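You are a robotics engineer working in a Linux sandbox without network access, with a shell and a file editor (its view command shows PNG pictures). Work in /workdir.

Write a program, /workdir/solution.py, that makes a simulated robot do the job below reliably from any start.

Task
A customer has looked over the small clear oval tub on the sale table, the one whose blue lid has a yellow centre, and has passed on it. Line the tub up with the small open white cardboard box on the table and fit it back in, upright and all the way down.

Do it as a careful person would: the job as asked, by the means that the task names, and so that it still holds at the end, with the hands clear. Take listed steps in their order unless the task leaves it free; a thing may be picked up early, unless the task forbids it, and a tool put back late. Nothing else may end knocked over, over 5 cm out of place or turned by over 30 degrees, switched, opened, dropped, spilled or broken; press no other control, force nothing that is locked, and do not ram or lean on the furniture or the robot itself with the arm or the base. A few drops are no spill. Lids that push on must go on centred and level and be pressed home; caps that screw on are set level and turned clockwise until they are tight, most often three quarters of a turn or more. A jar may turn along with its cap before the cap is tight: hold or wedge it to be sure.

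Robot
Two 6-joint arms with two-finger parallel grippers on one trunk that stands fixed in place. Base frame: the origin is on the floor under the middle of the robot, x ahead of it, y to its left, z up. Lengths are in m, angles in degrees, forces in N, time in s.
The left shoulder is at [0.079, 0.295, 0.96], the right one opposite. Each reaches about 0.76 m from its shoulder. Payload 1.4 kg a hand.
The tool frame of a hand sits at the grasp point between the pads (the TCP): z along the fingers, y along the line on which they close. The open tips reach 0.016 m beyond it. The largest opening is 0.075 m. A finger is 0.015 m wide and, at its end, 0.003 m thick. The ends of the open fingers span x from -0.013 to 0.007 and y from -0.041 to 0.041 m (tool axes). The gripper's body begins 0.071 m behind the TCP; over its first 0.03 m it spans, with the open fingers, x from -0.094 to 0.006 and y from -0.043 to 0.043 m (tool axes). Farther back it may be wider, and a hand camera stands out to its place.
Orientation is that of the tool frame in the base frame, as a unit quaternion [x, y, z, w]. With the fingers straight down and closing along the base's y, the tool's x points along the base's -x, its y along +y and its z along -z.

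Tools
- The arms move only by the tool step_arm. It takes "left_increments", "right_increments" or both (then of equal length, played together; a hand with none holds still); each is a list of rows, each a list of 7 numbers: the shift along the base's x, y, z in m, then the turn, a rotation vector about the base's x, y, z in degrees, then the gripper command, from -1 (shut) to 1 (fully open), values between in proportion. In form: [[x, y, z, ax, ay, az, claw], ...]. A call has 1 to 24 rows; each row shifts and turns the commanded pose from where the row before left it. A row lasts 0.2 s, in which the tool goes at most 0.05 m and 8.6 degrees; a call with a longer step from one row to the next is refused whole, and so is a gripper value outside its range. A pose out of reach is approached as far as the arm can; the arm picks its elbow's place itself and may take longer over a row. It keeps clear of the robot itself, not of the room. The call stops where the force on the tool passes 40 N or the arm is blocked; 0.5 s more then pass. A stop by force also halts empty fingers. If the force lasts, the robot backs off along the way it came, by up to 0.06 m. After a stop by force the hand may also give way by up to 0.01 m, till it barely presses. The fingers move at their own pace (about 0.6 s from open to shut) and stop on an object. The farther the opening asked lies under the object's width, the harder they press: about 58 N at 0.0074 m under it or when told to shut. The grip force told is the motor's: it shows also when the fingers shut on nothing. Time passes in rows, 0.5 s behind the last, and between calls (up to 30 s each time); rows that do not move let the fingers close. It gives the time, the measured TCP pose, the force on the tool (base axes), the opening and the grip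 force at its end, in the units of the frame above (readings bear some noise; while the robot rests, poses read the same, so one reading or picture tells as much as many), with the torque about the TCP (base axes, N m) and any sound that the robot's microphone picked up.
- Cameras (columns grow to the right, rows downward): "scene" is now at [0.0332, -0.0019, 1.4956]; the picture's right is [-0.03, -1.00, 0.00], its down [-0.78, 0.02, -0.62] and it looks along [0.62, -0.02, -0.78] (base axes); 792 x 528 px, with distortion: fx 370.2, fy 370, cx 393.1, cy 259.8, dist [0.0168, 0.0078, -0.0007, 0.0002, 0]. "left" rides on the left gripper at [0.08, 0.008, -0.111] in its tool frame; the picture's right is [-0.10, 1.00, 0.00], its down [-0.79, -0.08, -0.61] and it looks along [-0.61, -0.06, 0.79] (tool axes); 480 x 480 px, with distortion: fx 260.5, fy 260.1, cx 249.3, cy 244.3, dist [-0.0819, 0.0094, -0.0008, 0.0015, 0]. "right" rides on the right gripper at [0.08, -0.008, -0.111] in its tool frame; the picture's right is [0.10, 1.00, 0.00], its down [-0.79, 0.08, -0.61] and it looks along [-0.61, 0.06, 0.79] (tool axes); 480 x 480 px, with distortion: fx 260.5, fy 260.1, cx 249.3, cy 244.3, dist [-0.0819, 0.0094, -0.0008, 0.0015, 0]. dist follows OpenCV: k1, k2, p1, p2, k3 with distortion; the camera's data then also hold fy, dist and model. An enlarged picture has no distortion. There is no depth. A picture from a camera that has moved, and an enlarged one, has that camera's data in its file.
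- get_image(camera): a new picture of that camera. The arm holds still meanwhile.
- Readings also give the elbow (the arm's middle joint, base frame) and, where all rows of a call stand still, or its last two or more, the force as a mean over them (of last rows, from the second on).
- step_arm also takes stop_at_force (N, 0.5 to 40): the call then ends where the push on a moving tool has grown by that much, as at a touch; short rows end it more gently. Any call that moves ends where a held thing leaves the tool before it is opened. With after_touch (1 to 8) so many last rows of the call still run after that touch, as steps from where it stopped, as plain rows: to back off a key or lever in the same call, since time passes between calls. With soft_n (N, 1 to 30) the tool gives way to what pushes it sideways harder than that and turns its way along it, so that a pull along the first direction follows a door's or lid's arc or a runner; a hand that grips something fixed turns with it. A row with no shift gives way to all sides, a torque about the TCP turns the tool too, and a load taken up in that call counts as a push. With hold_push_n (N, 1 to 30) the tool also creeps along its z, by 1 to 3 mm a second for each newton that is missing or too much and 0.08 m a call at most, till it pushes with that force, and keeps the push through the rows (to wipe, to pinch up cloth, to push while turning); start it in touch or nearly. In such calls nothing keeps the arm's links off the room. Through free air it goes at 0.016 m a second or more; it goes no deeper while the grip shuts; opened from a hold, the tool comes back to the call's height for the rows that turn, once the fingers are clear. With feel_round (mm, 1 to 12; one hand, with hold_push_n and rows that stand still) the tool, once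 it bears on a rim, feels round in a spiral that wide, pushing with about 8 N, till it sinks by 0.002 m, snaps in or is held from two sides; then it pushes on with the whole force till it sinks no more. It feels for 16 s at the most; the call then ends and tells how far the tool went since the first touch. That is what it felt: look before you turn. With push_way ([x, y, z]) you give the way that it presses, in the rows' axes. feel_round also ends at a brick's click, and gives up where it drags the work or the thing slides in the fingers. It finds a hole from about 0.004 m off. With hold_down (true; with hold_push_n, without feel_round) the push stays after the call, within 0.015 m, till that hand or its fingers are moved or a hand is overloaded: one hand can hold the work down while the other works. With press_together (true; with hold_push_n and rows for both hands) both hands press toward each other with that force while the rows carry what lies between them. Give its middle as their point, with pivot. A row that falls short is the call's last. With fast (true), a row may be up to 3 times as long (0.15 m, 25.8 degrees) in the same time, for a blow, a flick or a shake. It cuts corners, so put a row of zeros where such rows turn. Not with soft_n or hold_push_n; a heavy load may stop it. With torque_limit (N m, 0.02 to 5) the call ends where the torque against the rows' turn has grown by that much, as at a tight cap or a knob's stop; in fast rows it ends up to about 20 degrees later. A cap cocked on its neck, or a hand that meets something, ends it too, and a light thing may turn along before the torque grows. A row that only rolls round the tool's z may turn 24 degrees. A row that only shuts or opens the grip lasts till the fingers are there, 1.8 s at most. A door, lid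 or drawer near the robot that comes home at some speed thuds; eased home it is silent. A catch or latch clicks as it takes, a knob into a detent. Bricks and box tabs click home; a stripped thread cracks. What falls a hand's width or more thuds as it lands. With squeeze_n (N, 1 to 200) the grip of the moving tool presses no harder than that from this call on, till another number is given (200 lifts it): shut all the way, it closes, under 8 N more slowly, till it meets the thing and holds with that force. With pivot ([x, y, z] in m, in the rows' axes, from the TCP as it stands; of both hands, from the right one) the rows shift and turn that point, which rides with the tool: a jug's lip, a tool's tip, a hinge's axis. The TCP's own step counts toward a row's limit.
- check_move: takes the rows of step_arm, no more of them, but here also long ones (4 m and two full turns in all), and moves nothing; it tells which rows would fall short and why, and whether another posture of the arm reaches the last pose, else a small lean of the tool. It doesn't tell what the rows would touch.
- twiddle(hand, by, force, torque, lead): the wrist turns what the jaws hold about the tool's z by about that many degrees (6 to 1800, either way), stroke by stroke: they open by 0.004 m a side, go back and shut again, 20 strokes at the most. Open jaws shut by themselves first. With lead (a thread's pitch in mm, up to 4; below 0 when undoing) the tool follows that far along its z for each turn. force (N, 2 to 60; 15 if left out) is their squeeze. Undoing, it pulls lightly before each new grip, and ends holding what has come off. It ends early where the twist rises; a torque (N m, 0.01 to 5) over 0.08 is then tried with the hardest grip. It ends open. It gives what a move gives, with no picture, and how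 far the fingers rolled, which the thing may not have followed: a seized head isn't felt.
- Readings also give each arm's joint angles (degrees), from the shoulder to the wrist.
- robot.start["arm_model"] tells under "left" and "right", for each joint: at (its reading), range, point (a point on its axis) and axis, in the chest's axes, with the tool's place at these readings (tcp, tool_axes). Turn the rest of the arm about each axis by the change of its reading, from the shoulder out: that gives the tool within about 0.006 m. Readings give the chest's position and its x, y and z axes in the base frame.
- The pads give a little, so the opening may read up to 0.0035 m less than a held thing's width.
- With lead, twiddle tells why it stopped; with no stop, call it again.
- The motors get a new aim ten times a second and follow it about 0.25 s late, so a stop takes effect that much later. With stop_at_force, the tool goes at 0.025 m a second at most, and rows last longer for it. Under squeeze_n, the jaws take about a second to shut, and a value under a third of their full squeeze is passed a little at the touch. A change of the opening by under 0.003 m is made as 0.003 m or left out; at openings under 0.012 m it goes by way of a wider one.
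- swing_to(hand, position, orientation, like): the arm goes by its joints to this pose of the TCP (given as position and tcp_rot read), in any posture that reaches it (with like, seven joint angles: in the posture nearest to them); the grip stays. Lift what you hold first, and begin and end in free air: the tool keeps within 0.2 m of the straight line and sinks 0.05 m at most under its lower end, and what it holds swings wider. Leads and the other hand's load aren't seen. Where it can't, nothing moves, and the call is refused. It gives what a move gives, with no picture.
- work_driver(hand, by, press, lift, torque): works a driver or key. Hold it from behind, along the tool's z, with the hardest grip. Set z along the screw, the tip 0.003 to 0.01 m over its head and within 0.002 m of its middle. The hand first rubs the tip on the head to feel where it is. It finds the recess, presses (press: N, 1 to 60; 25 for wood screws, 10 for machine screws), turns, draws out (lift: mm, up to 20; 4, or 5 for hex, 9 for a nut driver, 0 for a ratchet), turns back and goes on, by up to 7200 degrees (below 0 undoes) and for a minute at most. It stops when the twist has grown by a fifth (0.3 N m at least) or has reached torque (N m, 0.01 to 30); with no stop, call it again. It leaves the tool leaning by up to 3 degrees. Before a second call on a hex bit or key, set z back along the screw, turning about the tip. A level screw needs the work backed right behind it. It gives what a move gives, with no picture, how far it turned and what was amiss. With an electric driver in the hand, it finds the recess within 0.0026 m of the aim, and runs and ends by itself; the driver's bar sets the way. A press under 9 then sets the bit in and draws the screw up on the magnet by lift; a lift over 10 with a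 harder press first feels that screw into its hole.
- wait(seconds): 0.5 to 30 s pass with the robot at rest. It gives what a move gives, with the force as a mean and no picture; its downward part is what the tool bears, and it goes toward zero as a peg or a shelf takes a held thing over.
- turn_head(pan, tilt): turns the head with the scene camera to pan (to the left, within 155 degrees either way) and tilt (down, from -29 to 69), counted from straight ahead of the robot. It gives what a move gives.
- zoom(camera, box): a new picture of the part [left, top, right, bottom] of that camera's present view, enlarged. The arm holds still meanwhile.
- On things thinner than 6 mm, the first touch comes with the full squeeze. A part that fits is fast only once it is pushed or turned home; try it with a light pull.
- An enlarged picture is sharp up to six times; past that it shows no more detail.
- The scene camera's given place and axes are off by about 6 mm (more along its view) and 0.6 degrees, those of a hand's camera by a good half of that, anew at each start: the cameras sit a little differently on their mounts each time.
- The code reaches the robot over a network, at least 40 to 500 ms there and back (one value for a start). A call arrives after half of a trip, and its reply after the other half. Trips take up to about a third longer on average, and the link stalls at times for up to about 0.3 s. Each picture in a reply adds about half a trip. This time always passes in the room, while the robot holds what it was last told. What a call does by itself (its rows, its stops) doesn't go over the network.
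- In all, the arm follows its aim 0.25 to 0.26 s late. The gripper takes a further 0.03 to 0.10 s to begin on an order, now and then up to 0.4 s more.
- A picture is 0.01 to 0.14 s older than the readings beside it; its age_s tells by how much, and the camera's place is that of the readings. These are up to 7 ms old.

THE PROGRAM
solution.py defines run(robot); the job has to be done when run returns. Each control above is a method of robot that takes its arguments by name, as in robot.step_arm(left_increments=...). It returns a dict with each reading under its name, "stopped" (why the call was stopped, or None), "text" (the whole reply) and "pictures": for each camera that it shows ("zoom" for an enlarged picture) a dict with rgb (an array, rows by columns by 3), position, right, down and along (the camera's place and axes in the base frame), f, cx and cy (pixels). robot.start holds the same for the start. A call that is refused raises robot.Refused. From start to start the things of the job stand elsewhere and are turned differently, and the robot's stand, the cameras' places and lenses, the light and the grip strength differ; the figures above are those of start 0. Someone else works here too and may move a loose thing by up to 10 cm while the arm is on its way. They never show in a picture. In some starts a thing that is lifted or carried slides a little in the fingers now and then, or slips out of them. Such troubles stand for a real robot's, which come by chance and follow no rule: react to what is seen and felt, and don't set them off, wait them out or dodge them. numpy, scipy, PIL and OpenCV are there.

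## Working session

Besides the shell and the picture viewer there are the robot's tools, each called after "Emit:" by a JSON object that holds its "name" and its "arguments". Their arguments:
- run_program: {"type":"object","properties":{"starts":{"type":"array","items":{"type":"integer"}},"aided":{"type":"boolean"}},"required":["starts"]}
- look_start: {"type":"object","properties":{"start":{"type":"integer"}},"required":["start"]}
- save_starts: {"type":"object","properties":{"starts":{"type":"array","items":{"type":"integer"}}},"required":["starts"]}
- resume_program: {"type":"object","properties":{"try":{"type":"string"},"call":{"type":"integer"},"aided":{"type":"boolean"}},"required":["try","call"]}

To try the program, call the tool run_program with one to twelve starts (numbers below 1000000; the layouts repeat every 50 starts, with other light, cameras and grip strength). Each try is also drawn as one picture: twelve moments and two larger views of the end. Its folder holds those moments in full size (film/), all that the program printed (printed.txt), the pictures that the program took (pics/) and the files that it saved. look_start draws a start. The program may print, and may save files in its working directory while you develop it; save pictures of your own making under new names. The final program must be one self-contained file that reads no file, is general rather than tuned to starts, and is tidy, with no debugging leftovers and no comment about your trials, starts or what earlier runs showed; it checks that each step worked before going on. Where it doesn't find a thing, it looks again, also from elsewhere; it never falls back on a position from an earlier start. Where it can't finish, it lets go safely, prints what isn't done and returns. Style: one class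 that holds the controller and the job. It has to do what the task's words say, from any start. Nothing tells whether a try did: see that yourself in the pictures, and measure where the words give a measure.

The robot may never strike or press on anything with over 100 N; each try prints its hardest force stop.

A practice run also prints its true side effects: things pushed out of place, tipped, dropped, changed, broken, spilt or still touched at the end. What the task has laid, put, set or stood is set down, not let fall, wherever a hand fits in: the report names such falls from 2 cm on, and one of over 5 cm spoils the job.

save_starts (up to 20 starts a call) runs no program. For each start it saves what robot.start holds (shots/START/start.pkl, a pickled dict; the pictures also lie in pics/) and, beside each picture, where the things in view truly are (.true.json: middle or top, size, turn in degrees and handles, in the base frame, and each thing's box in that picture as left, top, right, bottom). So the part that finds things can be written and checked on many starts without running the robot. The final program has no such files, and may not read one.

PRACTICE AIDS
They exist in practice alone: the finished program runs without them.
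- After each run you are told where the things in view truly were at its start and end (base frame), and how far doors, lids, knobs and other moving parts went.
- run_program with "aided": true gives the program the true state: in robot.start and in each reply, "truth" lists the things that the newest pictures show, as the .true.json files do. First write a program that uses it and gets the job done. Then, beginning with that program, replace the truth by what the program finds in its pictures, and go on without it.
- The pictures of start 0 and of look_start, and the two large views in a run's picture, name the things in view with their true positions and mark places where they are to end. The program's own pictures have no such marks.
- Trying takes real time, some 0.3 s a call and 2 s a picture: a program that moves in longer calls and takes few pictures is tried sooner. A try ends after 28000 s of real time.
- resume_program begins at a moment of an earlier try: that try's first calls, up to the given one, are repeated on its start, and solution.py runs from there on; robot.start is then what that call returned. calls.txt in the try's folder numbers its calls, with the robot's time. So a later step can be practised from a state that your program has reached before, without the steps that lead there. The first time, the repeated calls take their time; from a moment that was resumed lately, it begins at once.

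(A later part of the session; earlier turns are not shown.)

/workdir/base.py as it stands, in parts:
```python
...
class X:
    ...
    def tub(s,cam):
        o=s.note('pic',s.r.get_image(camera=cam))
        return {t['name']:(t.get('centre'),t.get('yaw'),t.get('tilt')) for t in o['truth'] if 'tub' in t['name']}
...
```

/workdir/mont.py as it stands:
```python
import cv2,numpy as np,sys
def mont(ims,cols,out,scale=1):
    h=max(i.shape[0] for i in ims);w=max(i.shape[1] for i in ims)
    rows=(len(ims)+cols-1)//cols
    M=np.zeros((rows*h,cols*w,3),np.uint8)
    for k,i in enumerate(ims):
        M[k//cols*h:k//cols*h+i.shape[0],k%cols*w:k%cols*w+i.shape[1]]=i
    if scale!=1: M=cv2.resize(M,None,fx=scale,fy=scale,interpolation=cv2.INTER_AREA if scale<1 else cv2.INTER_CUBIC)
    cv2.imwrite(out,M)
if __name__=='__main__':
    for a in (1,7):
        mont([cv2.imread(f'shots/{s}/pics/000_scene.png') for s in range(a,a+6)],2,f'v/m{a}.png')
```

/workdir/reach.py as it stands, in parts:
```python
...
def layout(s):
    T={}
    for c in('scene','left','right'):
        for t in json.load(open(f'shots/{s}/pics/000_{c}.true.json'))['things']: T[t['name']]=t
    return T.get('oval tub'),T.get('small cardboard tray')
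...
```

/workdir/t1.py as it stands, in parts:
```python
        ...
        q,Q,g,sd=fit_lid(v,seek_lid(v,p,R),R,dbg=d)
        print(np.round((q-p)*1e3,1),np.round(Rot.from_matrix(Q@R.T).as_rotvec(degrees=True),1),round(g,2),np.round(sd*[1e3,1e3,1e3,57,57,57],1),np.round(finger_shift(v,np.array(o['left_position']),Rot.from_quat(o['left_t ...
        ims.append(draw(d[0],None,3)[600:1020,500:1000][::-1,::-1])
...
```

View /workdir/v/a.png

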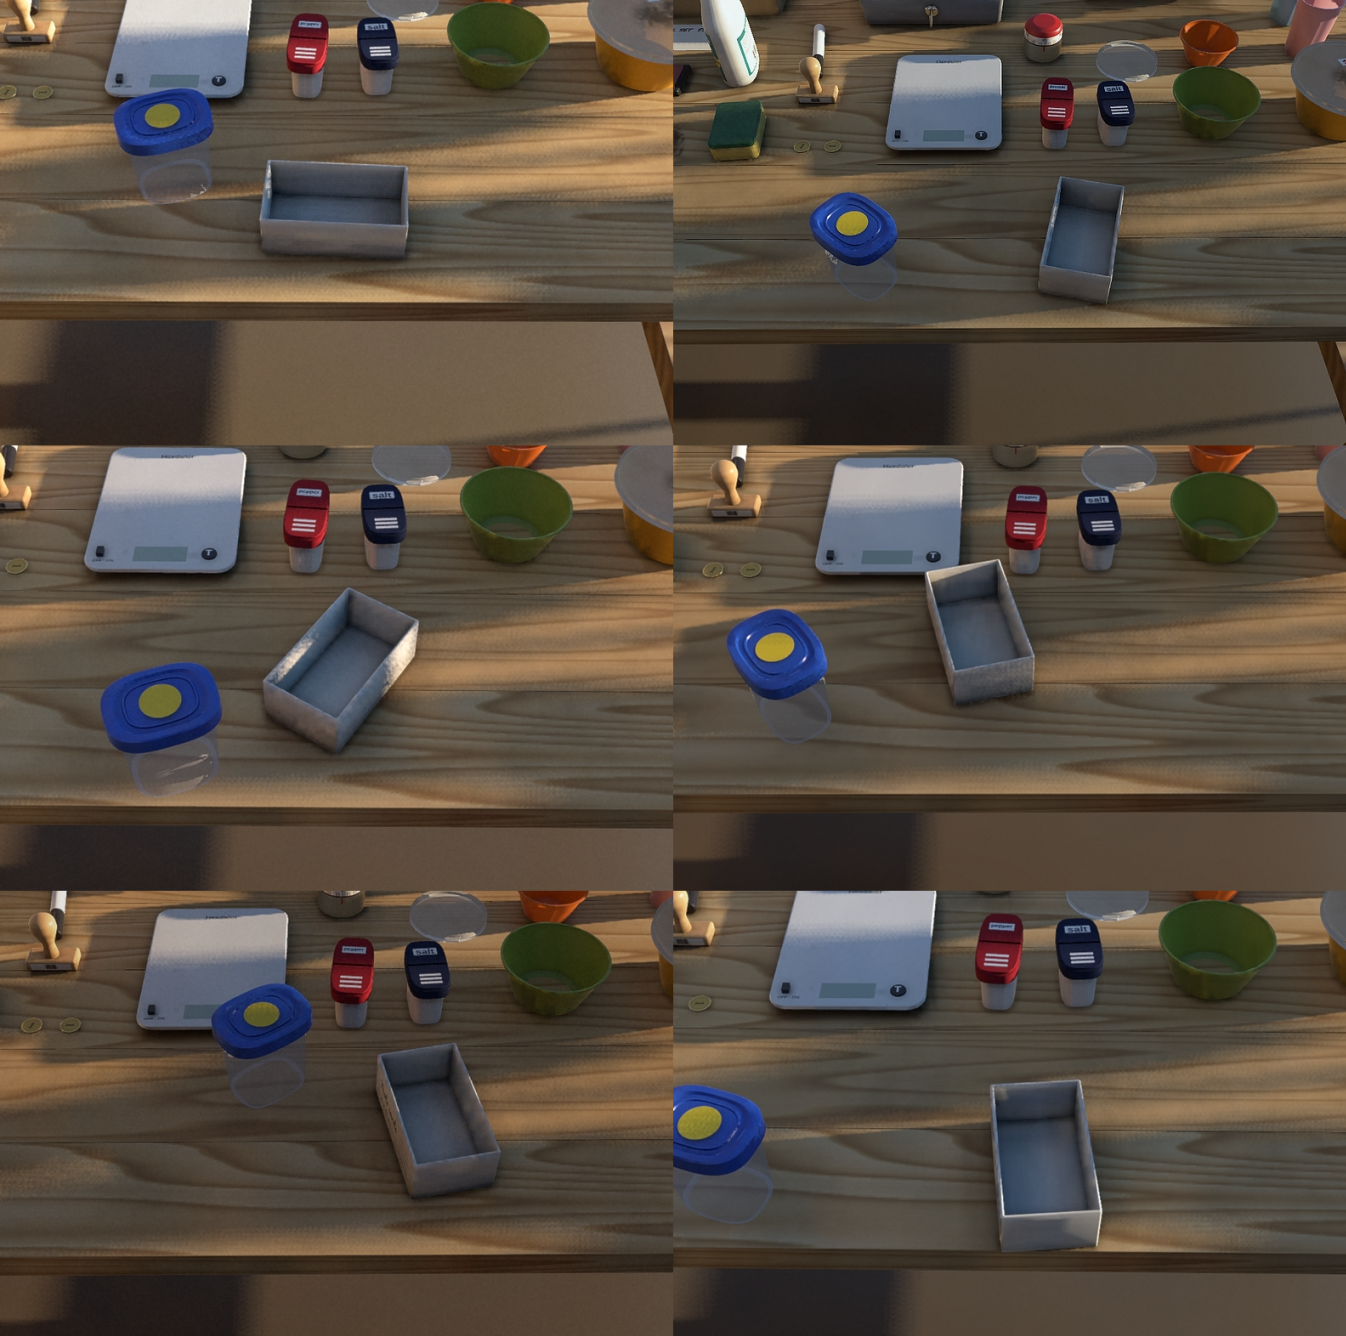

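View /workdir/v/b.png

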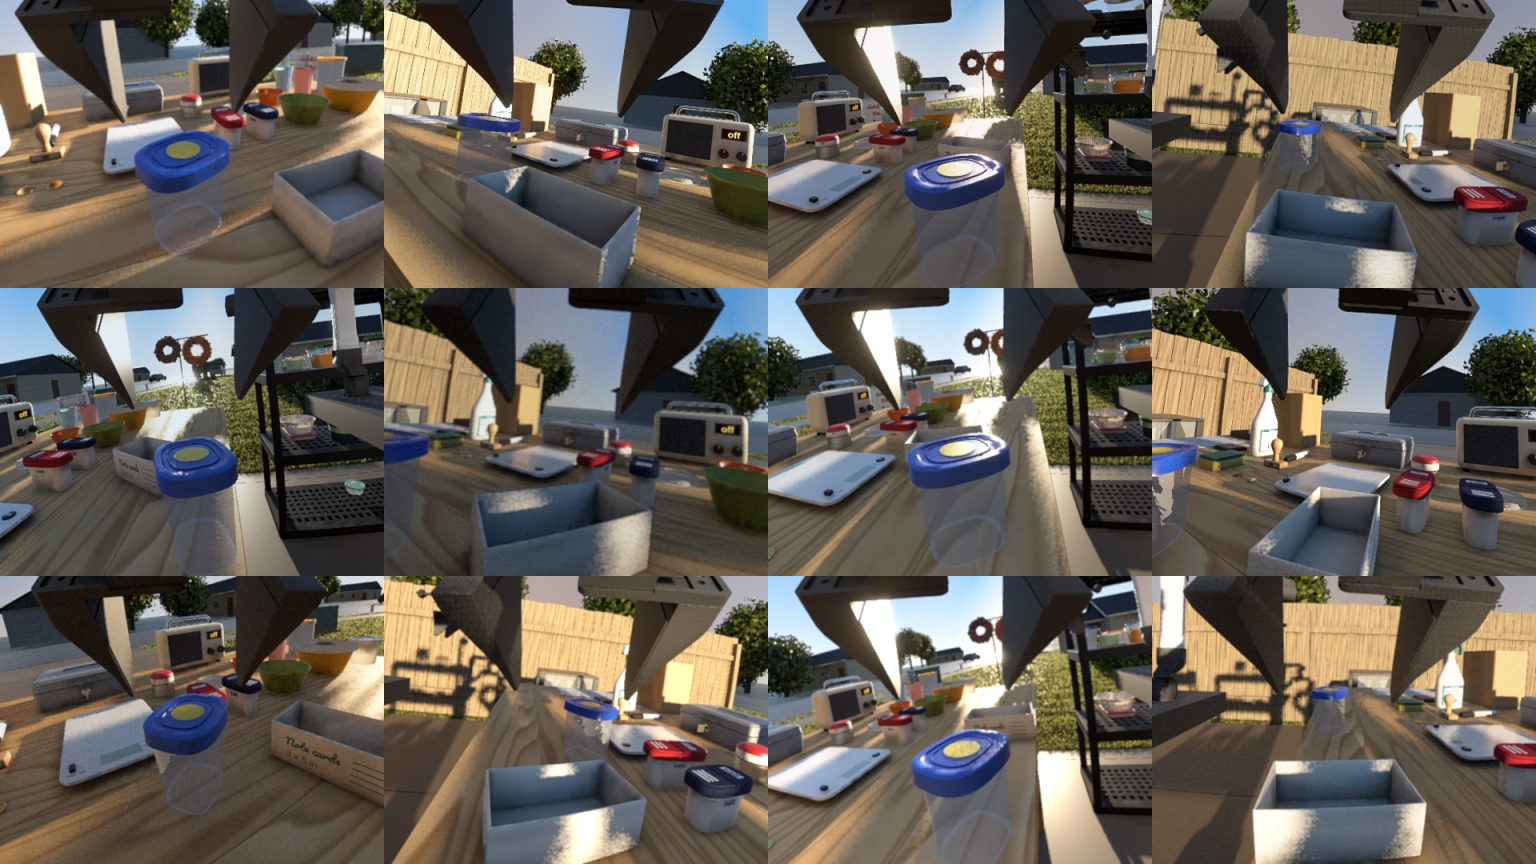

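```bash
cd /workdir; cat > vis.py <<'E'
import numpy as np, cv2
from scipy.spatial.transform import Rotation as Rot
from scipy.ndimage import gaussian_filter1d
UP=np.array([0,0,1.])
TABLE=.8
LID=np.array([.0495,.038,.008]); DISC=.0176
BOX=np.array([.075,.0425,.0275]); WALL=.003
def rz(deg): return Rot.from_euler('z',deg,degrees=True).as_matrix()
def yaw_of(R): return np.degrees(np.arctan2(R[1,0],R[0,0]))
def unit(a): return a/(np.linalg.norm(a,axis=-1,keepdims=True)+1e-12)
def ramp(x,a,b): return np.clip((x-a)/(b-a),0,1)
def oval(a,b,power=2.9,n=64):
    t=np.linspace(0,2*np.pi,n,endpoint=False)
    r=(abs(np.cos(t))**power+abs(np.sin(t))**power)**(-1/power)
    ring=np.c_[a*r*np.cos(t),b*r*np.sin(t),0*t]
    tan=unit(np.roll(ring,-1,0)-np.roll(ring,1,0))
    return ring,tan,np.cross(tan,UP)
class View:
    def __init__(s,c):
        s.pos=np.array(c['position'],float)
        s.axes=Rot.from_matrix(np.array([c['right'],c['down'],c['along']]).T).as_matrix()
        s.K=np.array([[c['f'],0,c['cx']],[0,c.get('fy',c['f']),c['cy']],[0,0,1.]])
        s.f=c['f']; s.k=np.array(c.get('dist',np.zeros(5)),float)
        s.rgb=c['rgb']; s.h,s.w=s.rgb.shape[:2]
        s.im=cv2.GaussianBlur(s.rgb.astype(np.float32),(0,0),.8)
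        s.hidden=np.zeros((s.h,s.w),np.float32)
    def project(s,P):
        d=(P-s.pos)@s.axes; z=np.maximum(d[...,2],1e-3)
        x,y=d[...,0]/z,d[...,1]/z; r=np.minimum(x*x+y*y,3); k=s.k
        g=1+k[0]*r+k[1]*r*r
        return np.stack([s.K[0,0]*(x*g+2*k[2]*x*y+k[3]*(r+2*x*x))+s.K[0,2],s.K[1,1]*(y*g+k[2]*(r+2*y*y)+2*k[3]*x*y)+s.K[1,2]],-1)
    def rays(s,uv):
        xy=cv2.undistortPoints(np.array(uv,float).reshape(-1,1,2),s.K,s.k)[:,0]
        return unit(np.c_[xy,np.ones(len(xy))]@s.axes.T)
    def on_plane(s,uv,z):
        r=s.rays(uv); return s.pos+r*((z-s.pos[2])/r[:,2])[:,None]
    def at(s,img,uv):
        m=uv.reshape(-1,uv.shape[-2],2).astype(np.float32)
        o=cv2.remap(img,m[...,0],m[...,1],cv2.INTER_LINEAR,borderMode=cv2.BORDER_REPLICATE)
        return o.reshape(uv.shape[:-1]+img.shape[2:])
    def shows(s,uv):
        return (uv>2).all(-1)&(uv<[s.w-3,s.h-3]).all(-1)&(s.at(s.hidden,uv)<.5)
    def hide(s,P,margin=2):
        hull=cv2.convexHull(np.clip(s.project(P),-2000,3000).astype(np.int32))
        cv2.fillConvexPoly(s.hidden,hull,1); cv2.polylines(s.hidden,[hull],True,1,2*margin)
    def normals(s,P,T,O):
        u=s.project(P); t=s.project(P+1e-3*T)-u; n=unit(np.stack([t[...,1],-t[...,0]],-1))
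        return u,n*np.sign(((s.project(P+1e-3*O)-u)*n).sum(-1))[...,None]
def blue(c): return np.log((c[...,2]+6)/(c[...,:2].max(-1)+6))
def warm(c): return np.log((c[...,0]+6)/(c[...,2]+6))
def yellow(c): return np.log((c[...,:2].min(-1)+6)/(c[...,2]+6))
def light(c): return np.log(c.sum(-1)+18)
def stack(parts):
    return [np.concatenate([np.broadcast_to(p[i],(len(p[0]),3)) for p in parts]) for i in range(3)]+[np.concatenate([np.full(len(p[0]),p[3]) for p in parts])]
class Lid:
    @staticmethod
    def edges(eye):
        ring,tan,nor=oval(*LID[:2]); face=(nor*unit((eye-ring)*[1,1,0])).sum(1)
        near=face>.1; top=face<-.1 if eye[2]>LID[2] else near
        parts=[(ring[near]-LID[2]*UP,tan[near],-UP,0),(ring[top]+LID[2]*UP,tan[top],UP,0)]
        for i in np.nonzero(face*np.roll(face,-1)<=0)[0]:
            j=(i+1)%len(ring); w=face[i]/(face[i]-face[j])
            parts.append((ring[i]*(1-w)+ring[j]*w+np.linspace(-.006,.006,7)[:,None]*UP,UP,nor[i],1))
        if unit(eye)[2]>.2:
            ring,tan,nor=oval(DISC,DISC,2,24); parts.append((ring+.0083*UP,tan,nor,2))
        return stack(parts)
    @staticmethod
    def match(inn,out,kind):
        rim=ramp(blue(inn)-blue(out),.05,.3)*ramp(blue(inn),.05,.25)
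        disc=ramp(yellow(inn)-yellow(out),.1,.5)*ramp(yellow(inn),-.1,.1)
        side=np.maximum(rim,.6*ramp(np.linalg.norm(np.log((inn+10)/(out+10)),axis=-1),.1,.5))
        return np.where(kind==2,disc,np.where(kind==1,side,rim))
class Box:
    @staticmethod
    def edges(eye):
        sides=np.array([[1,0,0],[0,1,0],[-1,0,0],[0,-1,0.]]); front=sides@eye>abs(sides)@BOX; parts=[]
        for i,n in enumerate(sides):
            t=sides[(i+1)%4]; d,l=abs(n)@BOX,abs(t)@BOX
            line=np.arange(-l+.005,l-.004,.005)[:,None]*t; top=BOX[2]*UP
            if front[i]:
                parts+=[(line+d*n-top,t,-UP,0),(line+(d-WALL)*n+top,t,-n,1)]
            else:
                parts+=[(line+d*n+top,t,n,0),(line+(d-WALL)*n+top,t,-n,2)]
            if front[i]!=front[(i+1)%4]:
                parts.append((d*n+l*t+np.linspace(-.023,.023,10)[:,None]*UP,UP,t if front[i] else n,0))
        return stack(parts)
    @staticmethod
    def match(inn,out,kind):
        outline=ramp(warm(out)-warm(inn),.03,.25)*ramp(warm(inn),.6,.4)
        rim=ramp(light(inn)-light(out),.02,.2)*ramp(warm(inn),.5,.3)*ramp(warm(out),.5,.3)
        return np.where(kind==0,outline,rim*np.where(kind==1,1,.6))
def seek(v,shape,p,R,span,sizes=(.92,1,1.08)):
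    P,T,O,kind=shape.edges((v.pos-p)@R); u,n=v.normals(P@R.T+p,T@R.T,O@R.T)
    dist=np.linalg.norm(p-v.pos); scale=v.f/dist; g=max(2.,.003*scale)
    st=np.arange(-span,span,.002)*scale; sh=np.stack(np.meshgrid(st,st),-1).reshape(-1,1,2)
    c=v.project(p); best=(-1,)
    for k in sizes:
        w=c+(u-c)*k+sh; vis=v.shows(w)
        sc=(shape.match(v.at(v.im,w-g*n),v.at(v.im,w+g*n),kind)*vis).sum(1)/(vis.sum(1)+.25*len(u))
        best=max(best,(sc.max(),k,tuple(c+sh[sc.argmax(),0])))
    return v.pos+v.rays(best[2])[0]*dist/best[1]
def align(v,shape,p,R,shift=(.02,)*3,turn=(3,)*3,dbg=None):
    p0,R0=p,R; prior=1/np.r_[shift,np.radians(turn)]**2
    scale=v.f/np.linalg.norm(p-v.pos); g=max(1.3,.001*scale)
    for width in (.005,.0035,.0025,.0015,.001,.0007,.0005):
        sig=max(1.,width*scale)
        P,T,O,kind=shape.edges((v.pos-p)@R); W=P@R.T+p; u,n=v.normals(W,T@R.T,O@R.T)
        st=np.arange(-4*sig-2,4*sig+2.1,.5); line=u[:,None]+st[:,None]*n[:,None]
        inn,out=v.at(v.im,line-g*n[:,None]),v.at(v.im,line+g*n[:,None])
        step=np.linalg.norm(v.at(v.im,line+.6*n[:,None])-v.at(v.im,line-.6*n[:,None]),axis=2)
        crest=(step>=np.roll(step,1,1))&(step>=np.roll(step,-1,1)); crest[:,[0,-1]]=False
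        vis=v.shows(u); resp=shape.match(inn,out,kind[:,None])*crest*ramp(step,1,8)*v.shows(line)
        J=np.stack([((v.project(W+1e-4*m)-u)*n).sum(1)/1e-4 for m in [*np.eye(3),*[np.cross(a,W-p) for a in np.eye(3)]]],1)
        x0=np.r_[p-p0,Rot.from_matrix(R@R0.T).as_rotvec()]; x=np.zeros(6)
        for _ in range(6):
            pull=resp*np.exp(-.5*((st-(J@x)[:,None])/sig)**2); mass=pull.sum(1)
            e=pull@st/(mass+1e-9); w=vis*mass/(mass+.2)/(2*sig*sig)
            H=J.T@(J*w[:,None])+np.diag(prior); x=np.linalg.solve(H,J.T@(w*e)-prior*x0)
        p=p+x[:3]; R=Rot.from_rotvec(x[3:]).as_matrix()@R
    good=vis&(mass>.25)
    if dbg is not None: dbg.append((v,u,good,vis))
    return p,R,good.sum()/max(vis.sum(),.4*len(vis)),np.sqrt(np.diag(np.linalg.inv(H)))
def draw(dbg,k=2):
    v,u,good,vis=dbg
    im=cv2.resize(np.ascontiguousarray(v.rgb[...,::-1]),None,fx=k,fy=k,interpolation=cv2.INTER_CUBIC)
    for q,g,s in zip(u,good,vis):
        if s: cv2.circle(im,tuple(np.round((q+.5)*k-.5).astype(int).tolist()),1,(0,255,0) if g else (0,0,255),-1)
    return im
E
cat > t2.py <<'E'
import pickle,glob
from vis import *
from mont import mont
from reach import layout
np.set_printoptions(suppress=True,linewidth=200)
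ims=[]
for d in sorted(glob.glob('runs/007*')):
    s=int(d.split('start')[1]); tub,box=layout(s); st={}; print(d); nz=0
    lp,lR=np.array(tub['centre'])+[0,0,.046],rz(tub['yaw']); bp,bR=np.array(box['centre'])+[0,0,.0005],rz(box['yaw']+90)
    for n,o in pickle.load(open(d+'/log.pkl','rb')):
        st={**st,**o}
        for cam,c in o.get('pictures',{}).items():
            if cam=='scene': continue
            v=View(c)
            for nm,sh,p,R in(('lid',Lid,lp,lR),('box',Box,bp,bR)):
                u=v.project(p)
                if not(100<u[0]<v.w-100 and 20<u[1]<v.h-20) or (cam!='zoom' and np.linalg.norm(p-v.pos)>.3): continue
                dbg=[]; q,Q,g,sd=align(v,sh,seek(v,sh,p,R,.04),R,dbg=dbg)
                if cam=='zoom':
                    if c['f']<2000: continue
                    print(' ',cam,nm,np.round((q-p)*1e3),np.round(Rot.from_matrix(Q@R.T).as_rotvec(degrees=True),1),round(g,2)); continue
                E=R@Q.T; tp=np.array(st[cam+'_position']); tR=Rot.from_quat(st[cam+'_tcp_rot']).as_matrix()
                print(' ',cam[0],nm,'tcp err',np.round((p+E@(tp-q)-tp)*1e3),'rot',np.round(Rot.from_matrix(E).as_rotvec(degrees=True),1),round(g,2),np.round(sd[3:]*57,1),np.round(np.delete(st[cam+'_joint angles'],2)))
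                im=draw(dbg[0]); x0=int(np.clip(u[0]*2-200,0,560)); y0=int(np.clip(u[1]*2-150,0,660)); ims.append(im[y0:y0+300,x0:x0+400][::-1,::-1])
mont(ims[::3][:12],4,'v/a.png')
E
python3 t2.py
```

```text
runs/007_start0
  zoom lid [ 5.  4. 12.] [ 0.6 -0.3 -0.3] 1.0
  zoom box [12.  6.  5.] [ 0.5 -1.3  0. ] 0.8
  l lid tcp err [-0. -2. -5.] rot [0.4 0.9 0.3] 0.99 [0.5 0.6 1.5] [12. 36. 64. 39. 90. -0.]
  l lid tcp err [ 0. -4. -6.] rot [0.8 1.3 1.7] 0.87 [0.3 0.4 2. ] [12. 24. 98.  0. 90.  0.]
  l box tcp err [-1.  0. -4.] rot [ 1.3  1.4 -0.6] 0.72 [0.3 0.3 0.3] [30. 38. 61. 41. 90.  0.]
  l box tcp err [-1. -1. -7.] rot [ 1.5  1.2 -0.7] 0.68 [0.2 0.2 0.3] [30. 25. 96. -1. 90.  0.]
  r box tcp err [ 5. -6. -9.] rot [-3.2  1.8  0.4] 0.79 [0.2 0.3 0.2] [28. 35. 67. 38. 90.  0.]
  r box tcp err [  7.  -5. -12.] rot [-3.2  1.7 -0.3] 0.67 [0.2 0.2 0.3] [ 28.  23. 100.  -1.  90.  -0.]
runs/007_start10
  zoom lid [-3. -0.  6.] [-0.2  0.5  0.5] 1.0
  zoom box [ 7.  1. -3.] [-0.2 -0.5  0.8] 0.76
  l lid tcp err [-0.  4.  0.] rot [-2.2  2.1  2.1] 0.78 [0.5 0.5 1.8] [ -4.  27.  79.  56.  41. -67.]
  l lid tcp err [ 1.  3. -0.] rot [-1.2  0.3  1.8] 0.95 [0.5 0.6 1.7] [ 15.   6. 107.  28.  90.   0.]
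  l lid tcp err [ 0.  3. -1.] rot [-2.   0.6  1. ] 1.0 [0.4 0.4 1.8] [ 15.  -6. 130.  -4.  90.   0.]
  l lid tcp err [1. 3. 1.] rot [-0.7 -1.6  2.1] 0.98 [0.5 0.6 1.2] [ 35.  26.  80.  56. 138.  67.]
  l box tcp err [-0.  2. -1.] rot [0.  1.4 1.9] 0.74 [0.3 0.2 0.2] [39. 44. 51. 45. 90. -0.]
  l box tcp err [-1.  1. -4.] rot [-0.4  1.6  1.3] 0.67 [0.3 0.2 0.2] [38. 30. 90.  1. 90. -0.]
  r lid tcp err [-4. -1. -1.] rot [ 0.4 -0.1  0.9] 0.98 [0.4 0.5 1.2] [45. 32. 82.  5. 90.  0.]
  r box tcp err [-4.  4. -3.] rot [1.5 0.8 0.3] 0.7 [0.3 0.2 0.2] [ 39.  42.  59.  61. 138.  64.]
  r box tcp err [-4.  3.  4.] rot [0.8 0.3 1. ] 0.75 [0.3 0.2 0.2] [22. 18. 92. 30. 90.  0.]
  r box tcp err [-5.  2.  4.] rot [0.  0.1 1.8] 0.64 [0.2 0.3 0.4] [ 21.   7. 118.  -5.  89.   0.]
  r box tcp err [-4. -1.  6.] rot [ 1.  -1.   0.1] 0.75 [0.3 0.4 0.4] [  4.  39.  60.  60.  43. -64.]
runs/007_start17
  zoom lid [-3.  6.  5.] [ 0.2 -0.3 -0.1] 1.0
  zoom box [ 4.  7. -3.] [ 0.6 -1.2 -0.5] 0.72
  l lid tcp err [ 3.  6. -1.] rot [ 0.7 -1.7 -1.2] 0.96 [0.4 0.6 1.2] [ -0.  22.  86.  55.  41. -69.]
  l lid tcp err [-3.  5.  0.] rot [ 2.3 -0.7 -0.6] 0.97 [0.5 0.7 1.5] [ 20.   1. 112.  27.  89.   0.]
  l lid tcp err [-5.  5. -2.] rot [ 2.2 -1.3  0. ] 0.87 [0.4 0.5 1.8] [ 20. -11. 134.  -2.  90.   0.]
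  l lid tcp err [-7. -1. -1.] rot [ 3.3 -1.  -1. ] 0.97 [0.5 0.5 1.9] [ 41.  21.  87.  56. 138.  68.]
  l box tcp err [-3.  3. -1.] rot [ 2.9 -1.1 -0.9] 0.67 [0.6 0.4 0.2] [31. 37. 65. 38. 91.  1.]
  l box tcp err [-10.  18.   9.] rot [ 3.3  1.4 -1.8] 0.55 [0.5 0.3 0.3] [31. 24. 97. -0. 90. -0.]
  r lid tcp err [ 0.  2. -1.] rot [ 0.2 -0.8 -2.5] 1.0 [0.6 0.5 1.6] [45. 35. 65. 39. 90. -0.]
  r lid tcp err [-0. -0. -1.] rot [ 0.5 -0.8 -1.1] 0.96 [0.4 0.4 1.9] [46. 24. 98. -0. 90.  0.]
  r box tcp err [-0.  1.  3.] rot [-0.8 -0.1 -1.5] 0.65 [0.3 0.3 0.3] [28. 31. 72. 37. 90. -0.]
  r box tcp err [-2.  1.  3.] rot [ 0.   0.3 -1.7] 0.56 [0.2 0.2 0.3] [ 28.  21. 103.  -3.  90.   0.]
runs/007_start23
  zoom lid [-0.  1. 11.] [-0.3  0.4  0.4] 1.0
  zoom box [14. -0. -6.] [-7.1  1.2 -0.1] 0.72
  l lid tcp err [ 2.  1. -4.] rot [-0.  -2.6 -1.8] 0.76 [0.5 0.5 1.9] [ -9.  30.  75.  58.  42. -67.]
  l lid tcp err [-0.  0. -1.] rot [ 2.4 -1.5 -0.8] 0.99 [0.5 0.6 1.6] [ 10.   8. 104.  28.  90.  -0.]
  l lid tcp err [-1.  2. -0.] rot [ 2.9 -1.  -0.8] 1.0 [0.4 0.4 1.7] [ 10.  -4. 128.  -4.  90.   0.]
  l lid tcp err [-3.  1.  1.] rot [ 2.3  0.6 -1.7] 1.0 [0.6 0.5 1.1] [ 29.  28.  77.  56. 138.  66.]
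  l box tcp err [-1. -2.  1.] rot [ 2.8 -0.9 -1.9] 0.59 [0.3 0.2 0.3] [26. 42. 55. 42. 90.  0.]
  l box tcp err [-8. 26.  1.] rot [-1.8 -0.9 -4. ] 0.46 [0.3 0.2 0.4] [25. 29. 90.  2. 90. -0.]
  r lid tcp err [-6. -7. -5.] rot [ 1.3  1.1 -1.9] 0.95 [0.5 0.4 1.4] [46. 43. 65. 12. 90.  0.]
  r box tcp err [13.  3.  0.] rot [ 0.9  2.7 -1.4] 0.49 [0.6 0.4 0.4] [29. 31. 84.  4. 90. -0.]
runs/007_start4
  zoom lid [  6.   5. -13.] [-0.4  0.6 -0.1] 1.0
  zoom box [ 39.  -7. -49.] [-14.2  -2.7   0.6] 0.58
  l lid tcp err [ 2.  5. -4.] rot [ 2.8  0.9 -0.1] 1.0 [0.5 0.7 1.3] [21. 48. 44. 49. 90. -0.]
  l lid tcp err [ 2.  3. -8.] rot [3.3 0.5 1.2] 0.9 [0.3 0.5 1.5] [21. 31. 86.  3. 90.  0.]
  l box tcp err [  4.  16. -11.] rot [ 0.8 -0.8 -2.6] 0.59 [0.3 0.2 0.3] [38. 33. 81.  6. 90. -0.]
  r lid tcp err [-1. -0. -2.] rot [-2.2 -1.5  1.6] 0.9 [0.4 0.4 2. ] [31. 44. 63. 12. 90.  0.]
  r box tcp err [1. 3. 3.] rot [-2.5  0.5  1. ] 0.65 [0.3 0.2 0.3] [ 36.  48.  47.  64. 136.  62.]
  r box tcp err [-2.  5.  2.] rot [-3.  -0.7  1.4] 0.72 [0.5 0.2 0.2] [20. 24. 85. 30. 91.  0.]
  r box tcp err [-1. -1. -1.] rot [-0.8 -0.8  1. ] 0.6 [0.4 0.2 0.2] [ 20.  12. 112.  -3.  90.  -0.]
  r box tcp err [-2.  4.  1.] rot [-1.7 -1.9  1. ] 0.8 [0.2 0.2 0.3] [  3.  46.  48.  64.  43. -62.]
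runs/007_start7
  zoom lid [  7. -13.   9.] [-0.5  0.2 -0.1] 1.0
  l lid tcp err [ 4. -3.  0.] rot [ 3.3 -3.2 -2.9] 0.94 [0.6 0.5 1.3] [-17.  20.  88.  56.  41. -70.]
  l lid tcp err [-2. -0. -4.] rot [ 4.7 -0.4 -3.6] 0.98 [0.5 0.5 1.8] [  4.  -2. 116.  26.  89.   0.]
  l lid tcp err [-1.  0. -4.] rot [ 6.5  0.5 -2.2] 1.0 [0.4 0.4 1.9] [  4. -14. 137.  -2.  90.   0.]
  l lid tcp err [-4.  0. -1.] rot [ 4.4  5.1 -3.8] 0.99 [0.4 0.6 1.3] [ 26.  18.  90.  55. 138.  69.]
  l box tcp err [2. 5. 5.] rot [ 3.2 -4.4 -3.9] 0.4 [0.4 0.4 0.6] [ 18.  50.  45.  67.  43. -63.]
  l box tcp err [ 3.  3. -4.] rot [ 5.5 -1.6 -5.3] 0.72 [0.3 0.2 0.3] [35. 24. 85. 31. 90. -0.]
  l box tcp err [ 3. 31. -6.] rot [ 1.3 -1.9 -6.3] 0.48 [0.3 0.2 0.4] [ 35.  12. 112.  -4.  90.   0.]
  l box tcp err [-2.  6. -3.] rot [ 6.   2.6 -4.7] 0.58 [0.6 0.2 0.2] [ 51.  46.  48.  64. 137.  62.]
  r lid tcp err [ 14.  -6. -16.] rot [-3.8  1.9  0.5] 0.96 [0.4 0.6 1.4] [52. 47. 57. 15. 90.  0.]
  r box tcp err [ 11. -12.  -4.] rot [-4.   2.7  1.2] 0.77 [0.3 0.2 0.2] [ 48.  42.  58.  62. 137.  64.]
  r box tcp err [ 8. -2. -9.] rot [-3.8  3.4  1.1] 0.7 [0.3 0.2 0.2] [31. 18. 93. 29. 91.  0.]
  r box tcp err [ 11.  -1. -13.] rot [-3.8  3.4  0.7] 0.62 [0.3 0.2 0.2] [ 31.   7. 118.  -4.  90.  -0.]
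  r box tcp err [ 2.  5. -5.] rot [-2.   3.4  1. ] 0.75 [0.3 0.4 0.5] [ 13.  39.  60.  60.  43. -64.]
```

View /workdir/v/a.png

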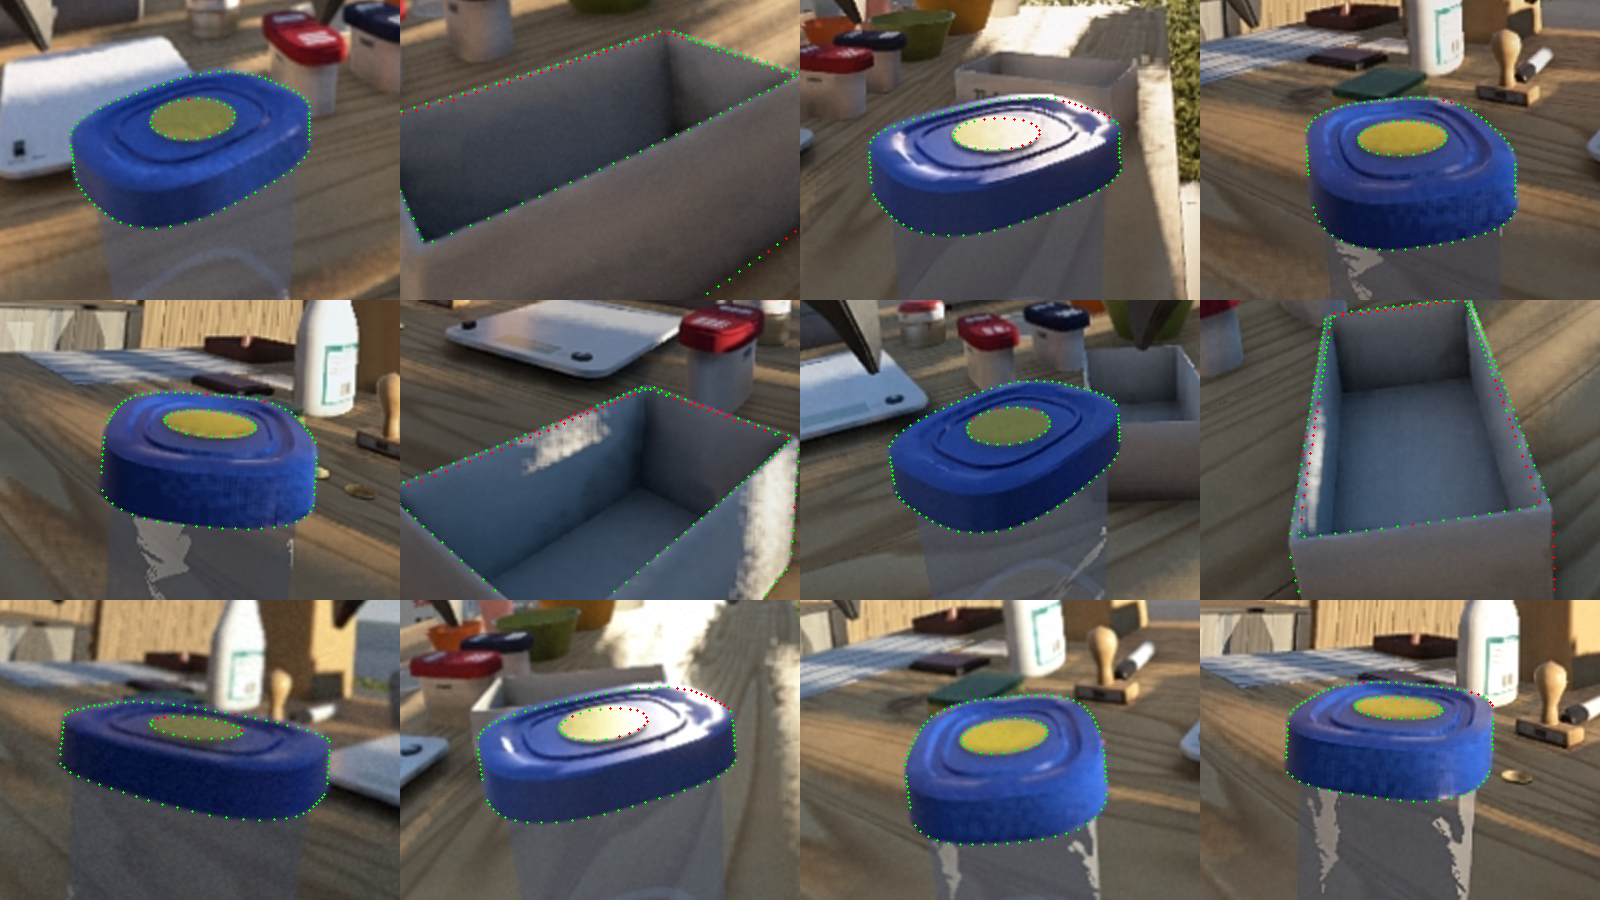

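```bash
cd /workdir; cat >> vis.py <<'E'
EDGE=np.array([[-.004,0,.015],[-.042,0,-.018]])
SHIFTS=np.arange(-.012,.012,.0002)
def finger_profile(v,p,R,half):
    line=np.linspace(EDGE[0],EDGE[1],24)[5:]; out=[]
    for sg in(1,-1):
        P=line+(sg*half+SHIFTS)[:,None,None]*[0,1,0]
        a,b=(light(v.at(v.im,v.project((P+[0,d,0])@R.T+p))) for d in(-.0005,.0005))
        out.append(abs(np.clip(a-b,-.3,.3).mean(1)))
    return np.array(out)
E
cat > t3.py <<'E'
import pickle,glob
from vis import *
np.set_printoptions(suppress=True,linewidth=200)
for d in sorted(glob.glob('runs/007*')):
    st={};acc={'left':[],'right':[]}
    for n,o in pickle.load(open(d+'/log.pkl','rb')):
        st={**st,**o}
        for h,c in o.get('pictures',{}).items():
            if h in acc: acc[h].append(finger_profile(View(c),np.array(st[h+'_position']),Rot.from_quat(st[h+'_tcp_rot']).as_matrix(),.0375))
    for h,a in acc.items():
        a=np.array(a);m=a.mean(0)
        print(d[-7:],h,(SHIFTS[m.argmax(1)]*1e3).round(1),m.max(1).round(2),(SHIFTS[a.argmax(2)]*1e3).round(1).tolist())
E
python3 t3.py
```

```text
_start0 left [4.8 1.4] [0.18 0.17] [[5.2, 3.4], [-8.4, 1.4], [4.6, 1.6], [4.8, 1.4]]
_start0 right [6.2 1.6] [0.21 0.25] [[6.0, 1.2], [6.4, 1.8]]
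start10 left [-0.4 -3.4] [0.14 0.14] [[-1.6, -5.0], [9.0, 11.8], [10.2, -4.0], [0.4, -2.6], [-0.4, -2.6], [-0.6, -4.2]]
start10 right [ 0.4 -2.4] [0.16 0.18] [[-0.2, -2.4], [0.6, -1.6], [-2.0, -3.0], [1.4, -2.2], [0.8, -1.8]]
start17 left [-2.6 -2.6] [0.15 0.18] [[-3.0, -2.8], [-2.6, -2.0], [-2.6, -2.8], [-1.6, -2.6], [-2.0, -1.6], [7.0, -3.4]]
start17 right [ 4.  -0.8] [0.19 0.17] [[-9.6, -1.0], [4.4, -1.2], [4.8, 0.4], [3.8, -1.0]]
start23 left [ 0.6 -2.8] [0.14 0.16] [[-0.4, -3.0], [9.0, 9.0], [10.4, -3.0], [-0.4, -2.2], [1.2, -1.6], [0.6, -3.0]]
start23 right [0.4 0.8] [0.18 0.18] [[-0.4, 0.0], [0.8, 1.0]]
_start4 left [-2.  -4.6] [0.19 0.2 ] [[-1.8, -4.4], [-2.0, -4.8], [-2.0, -4.8]]
_start4 right [-0.8 -4.4] [0.21 0.21] [[-0.4, -4.2], [-1.2, -5.0], [-2.2, -4.0], [-0.6, -4.4], [-1.0, -4.6]]
_start7 left [ 0.8 -2.2] [0.14 0.13] [[0.0, -1.0], [8.0, 6.8], [10.0, -2.4], [-2.2, 11.2], [1.0, -2.2], [1.2, -1.4], [0.0, -3.2], [0.8, 6.6]]
_start7 right [ 4.4 -3.2] [0.19 0.17] [[4.8, -1.4], [2.8, -4.2], [4.6, -3.4], [4.6, -3.0], [3.6, -3.0]]
```

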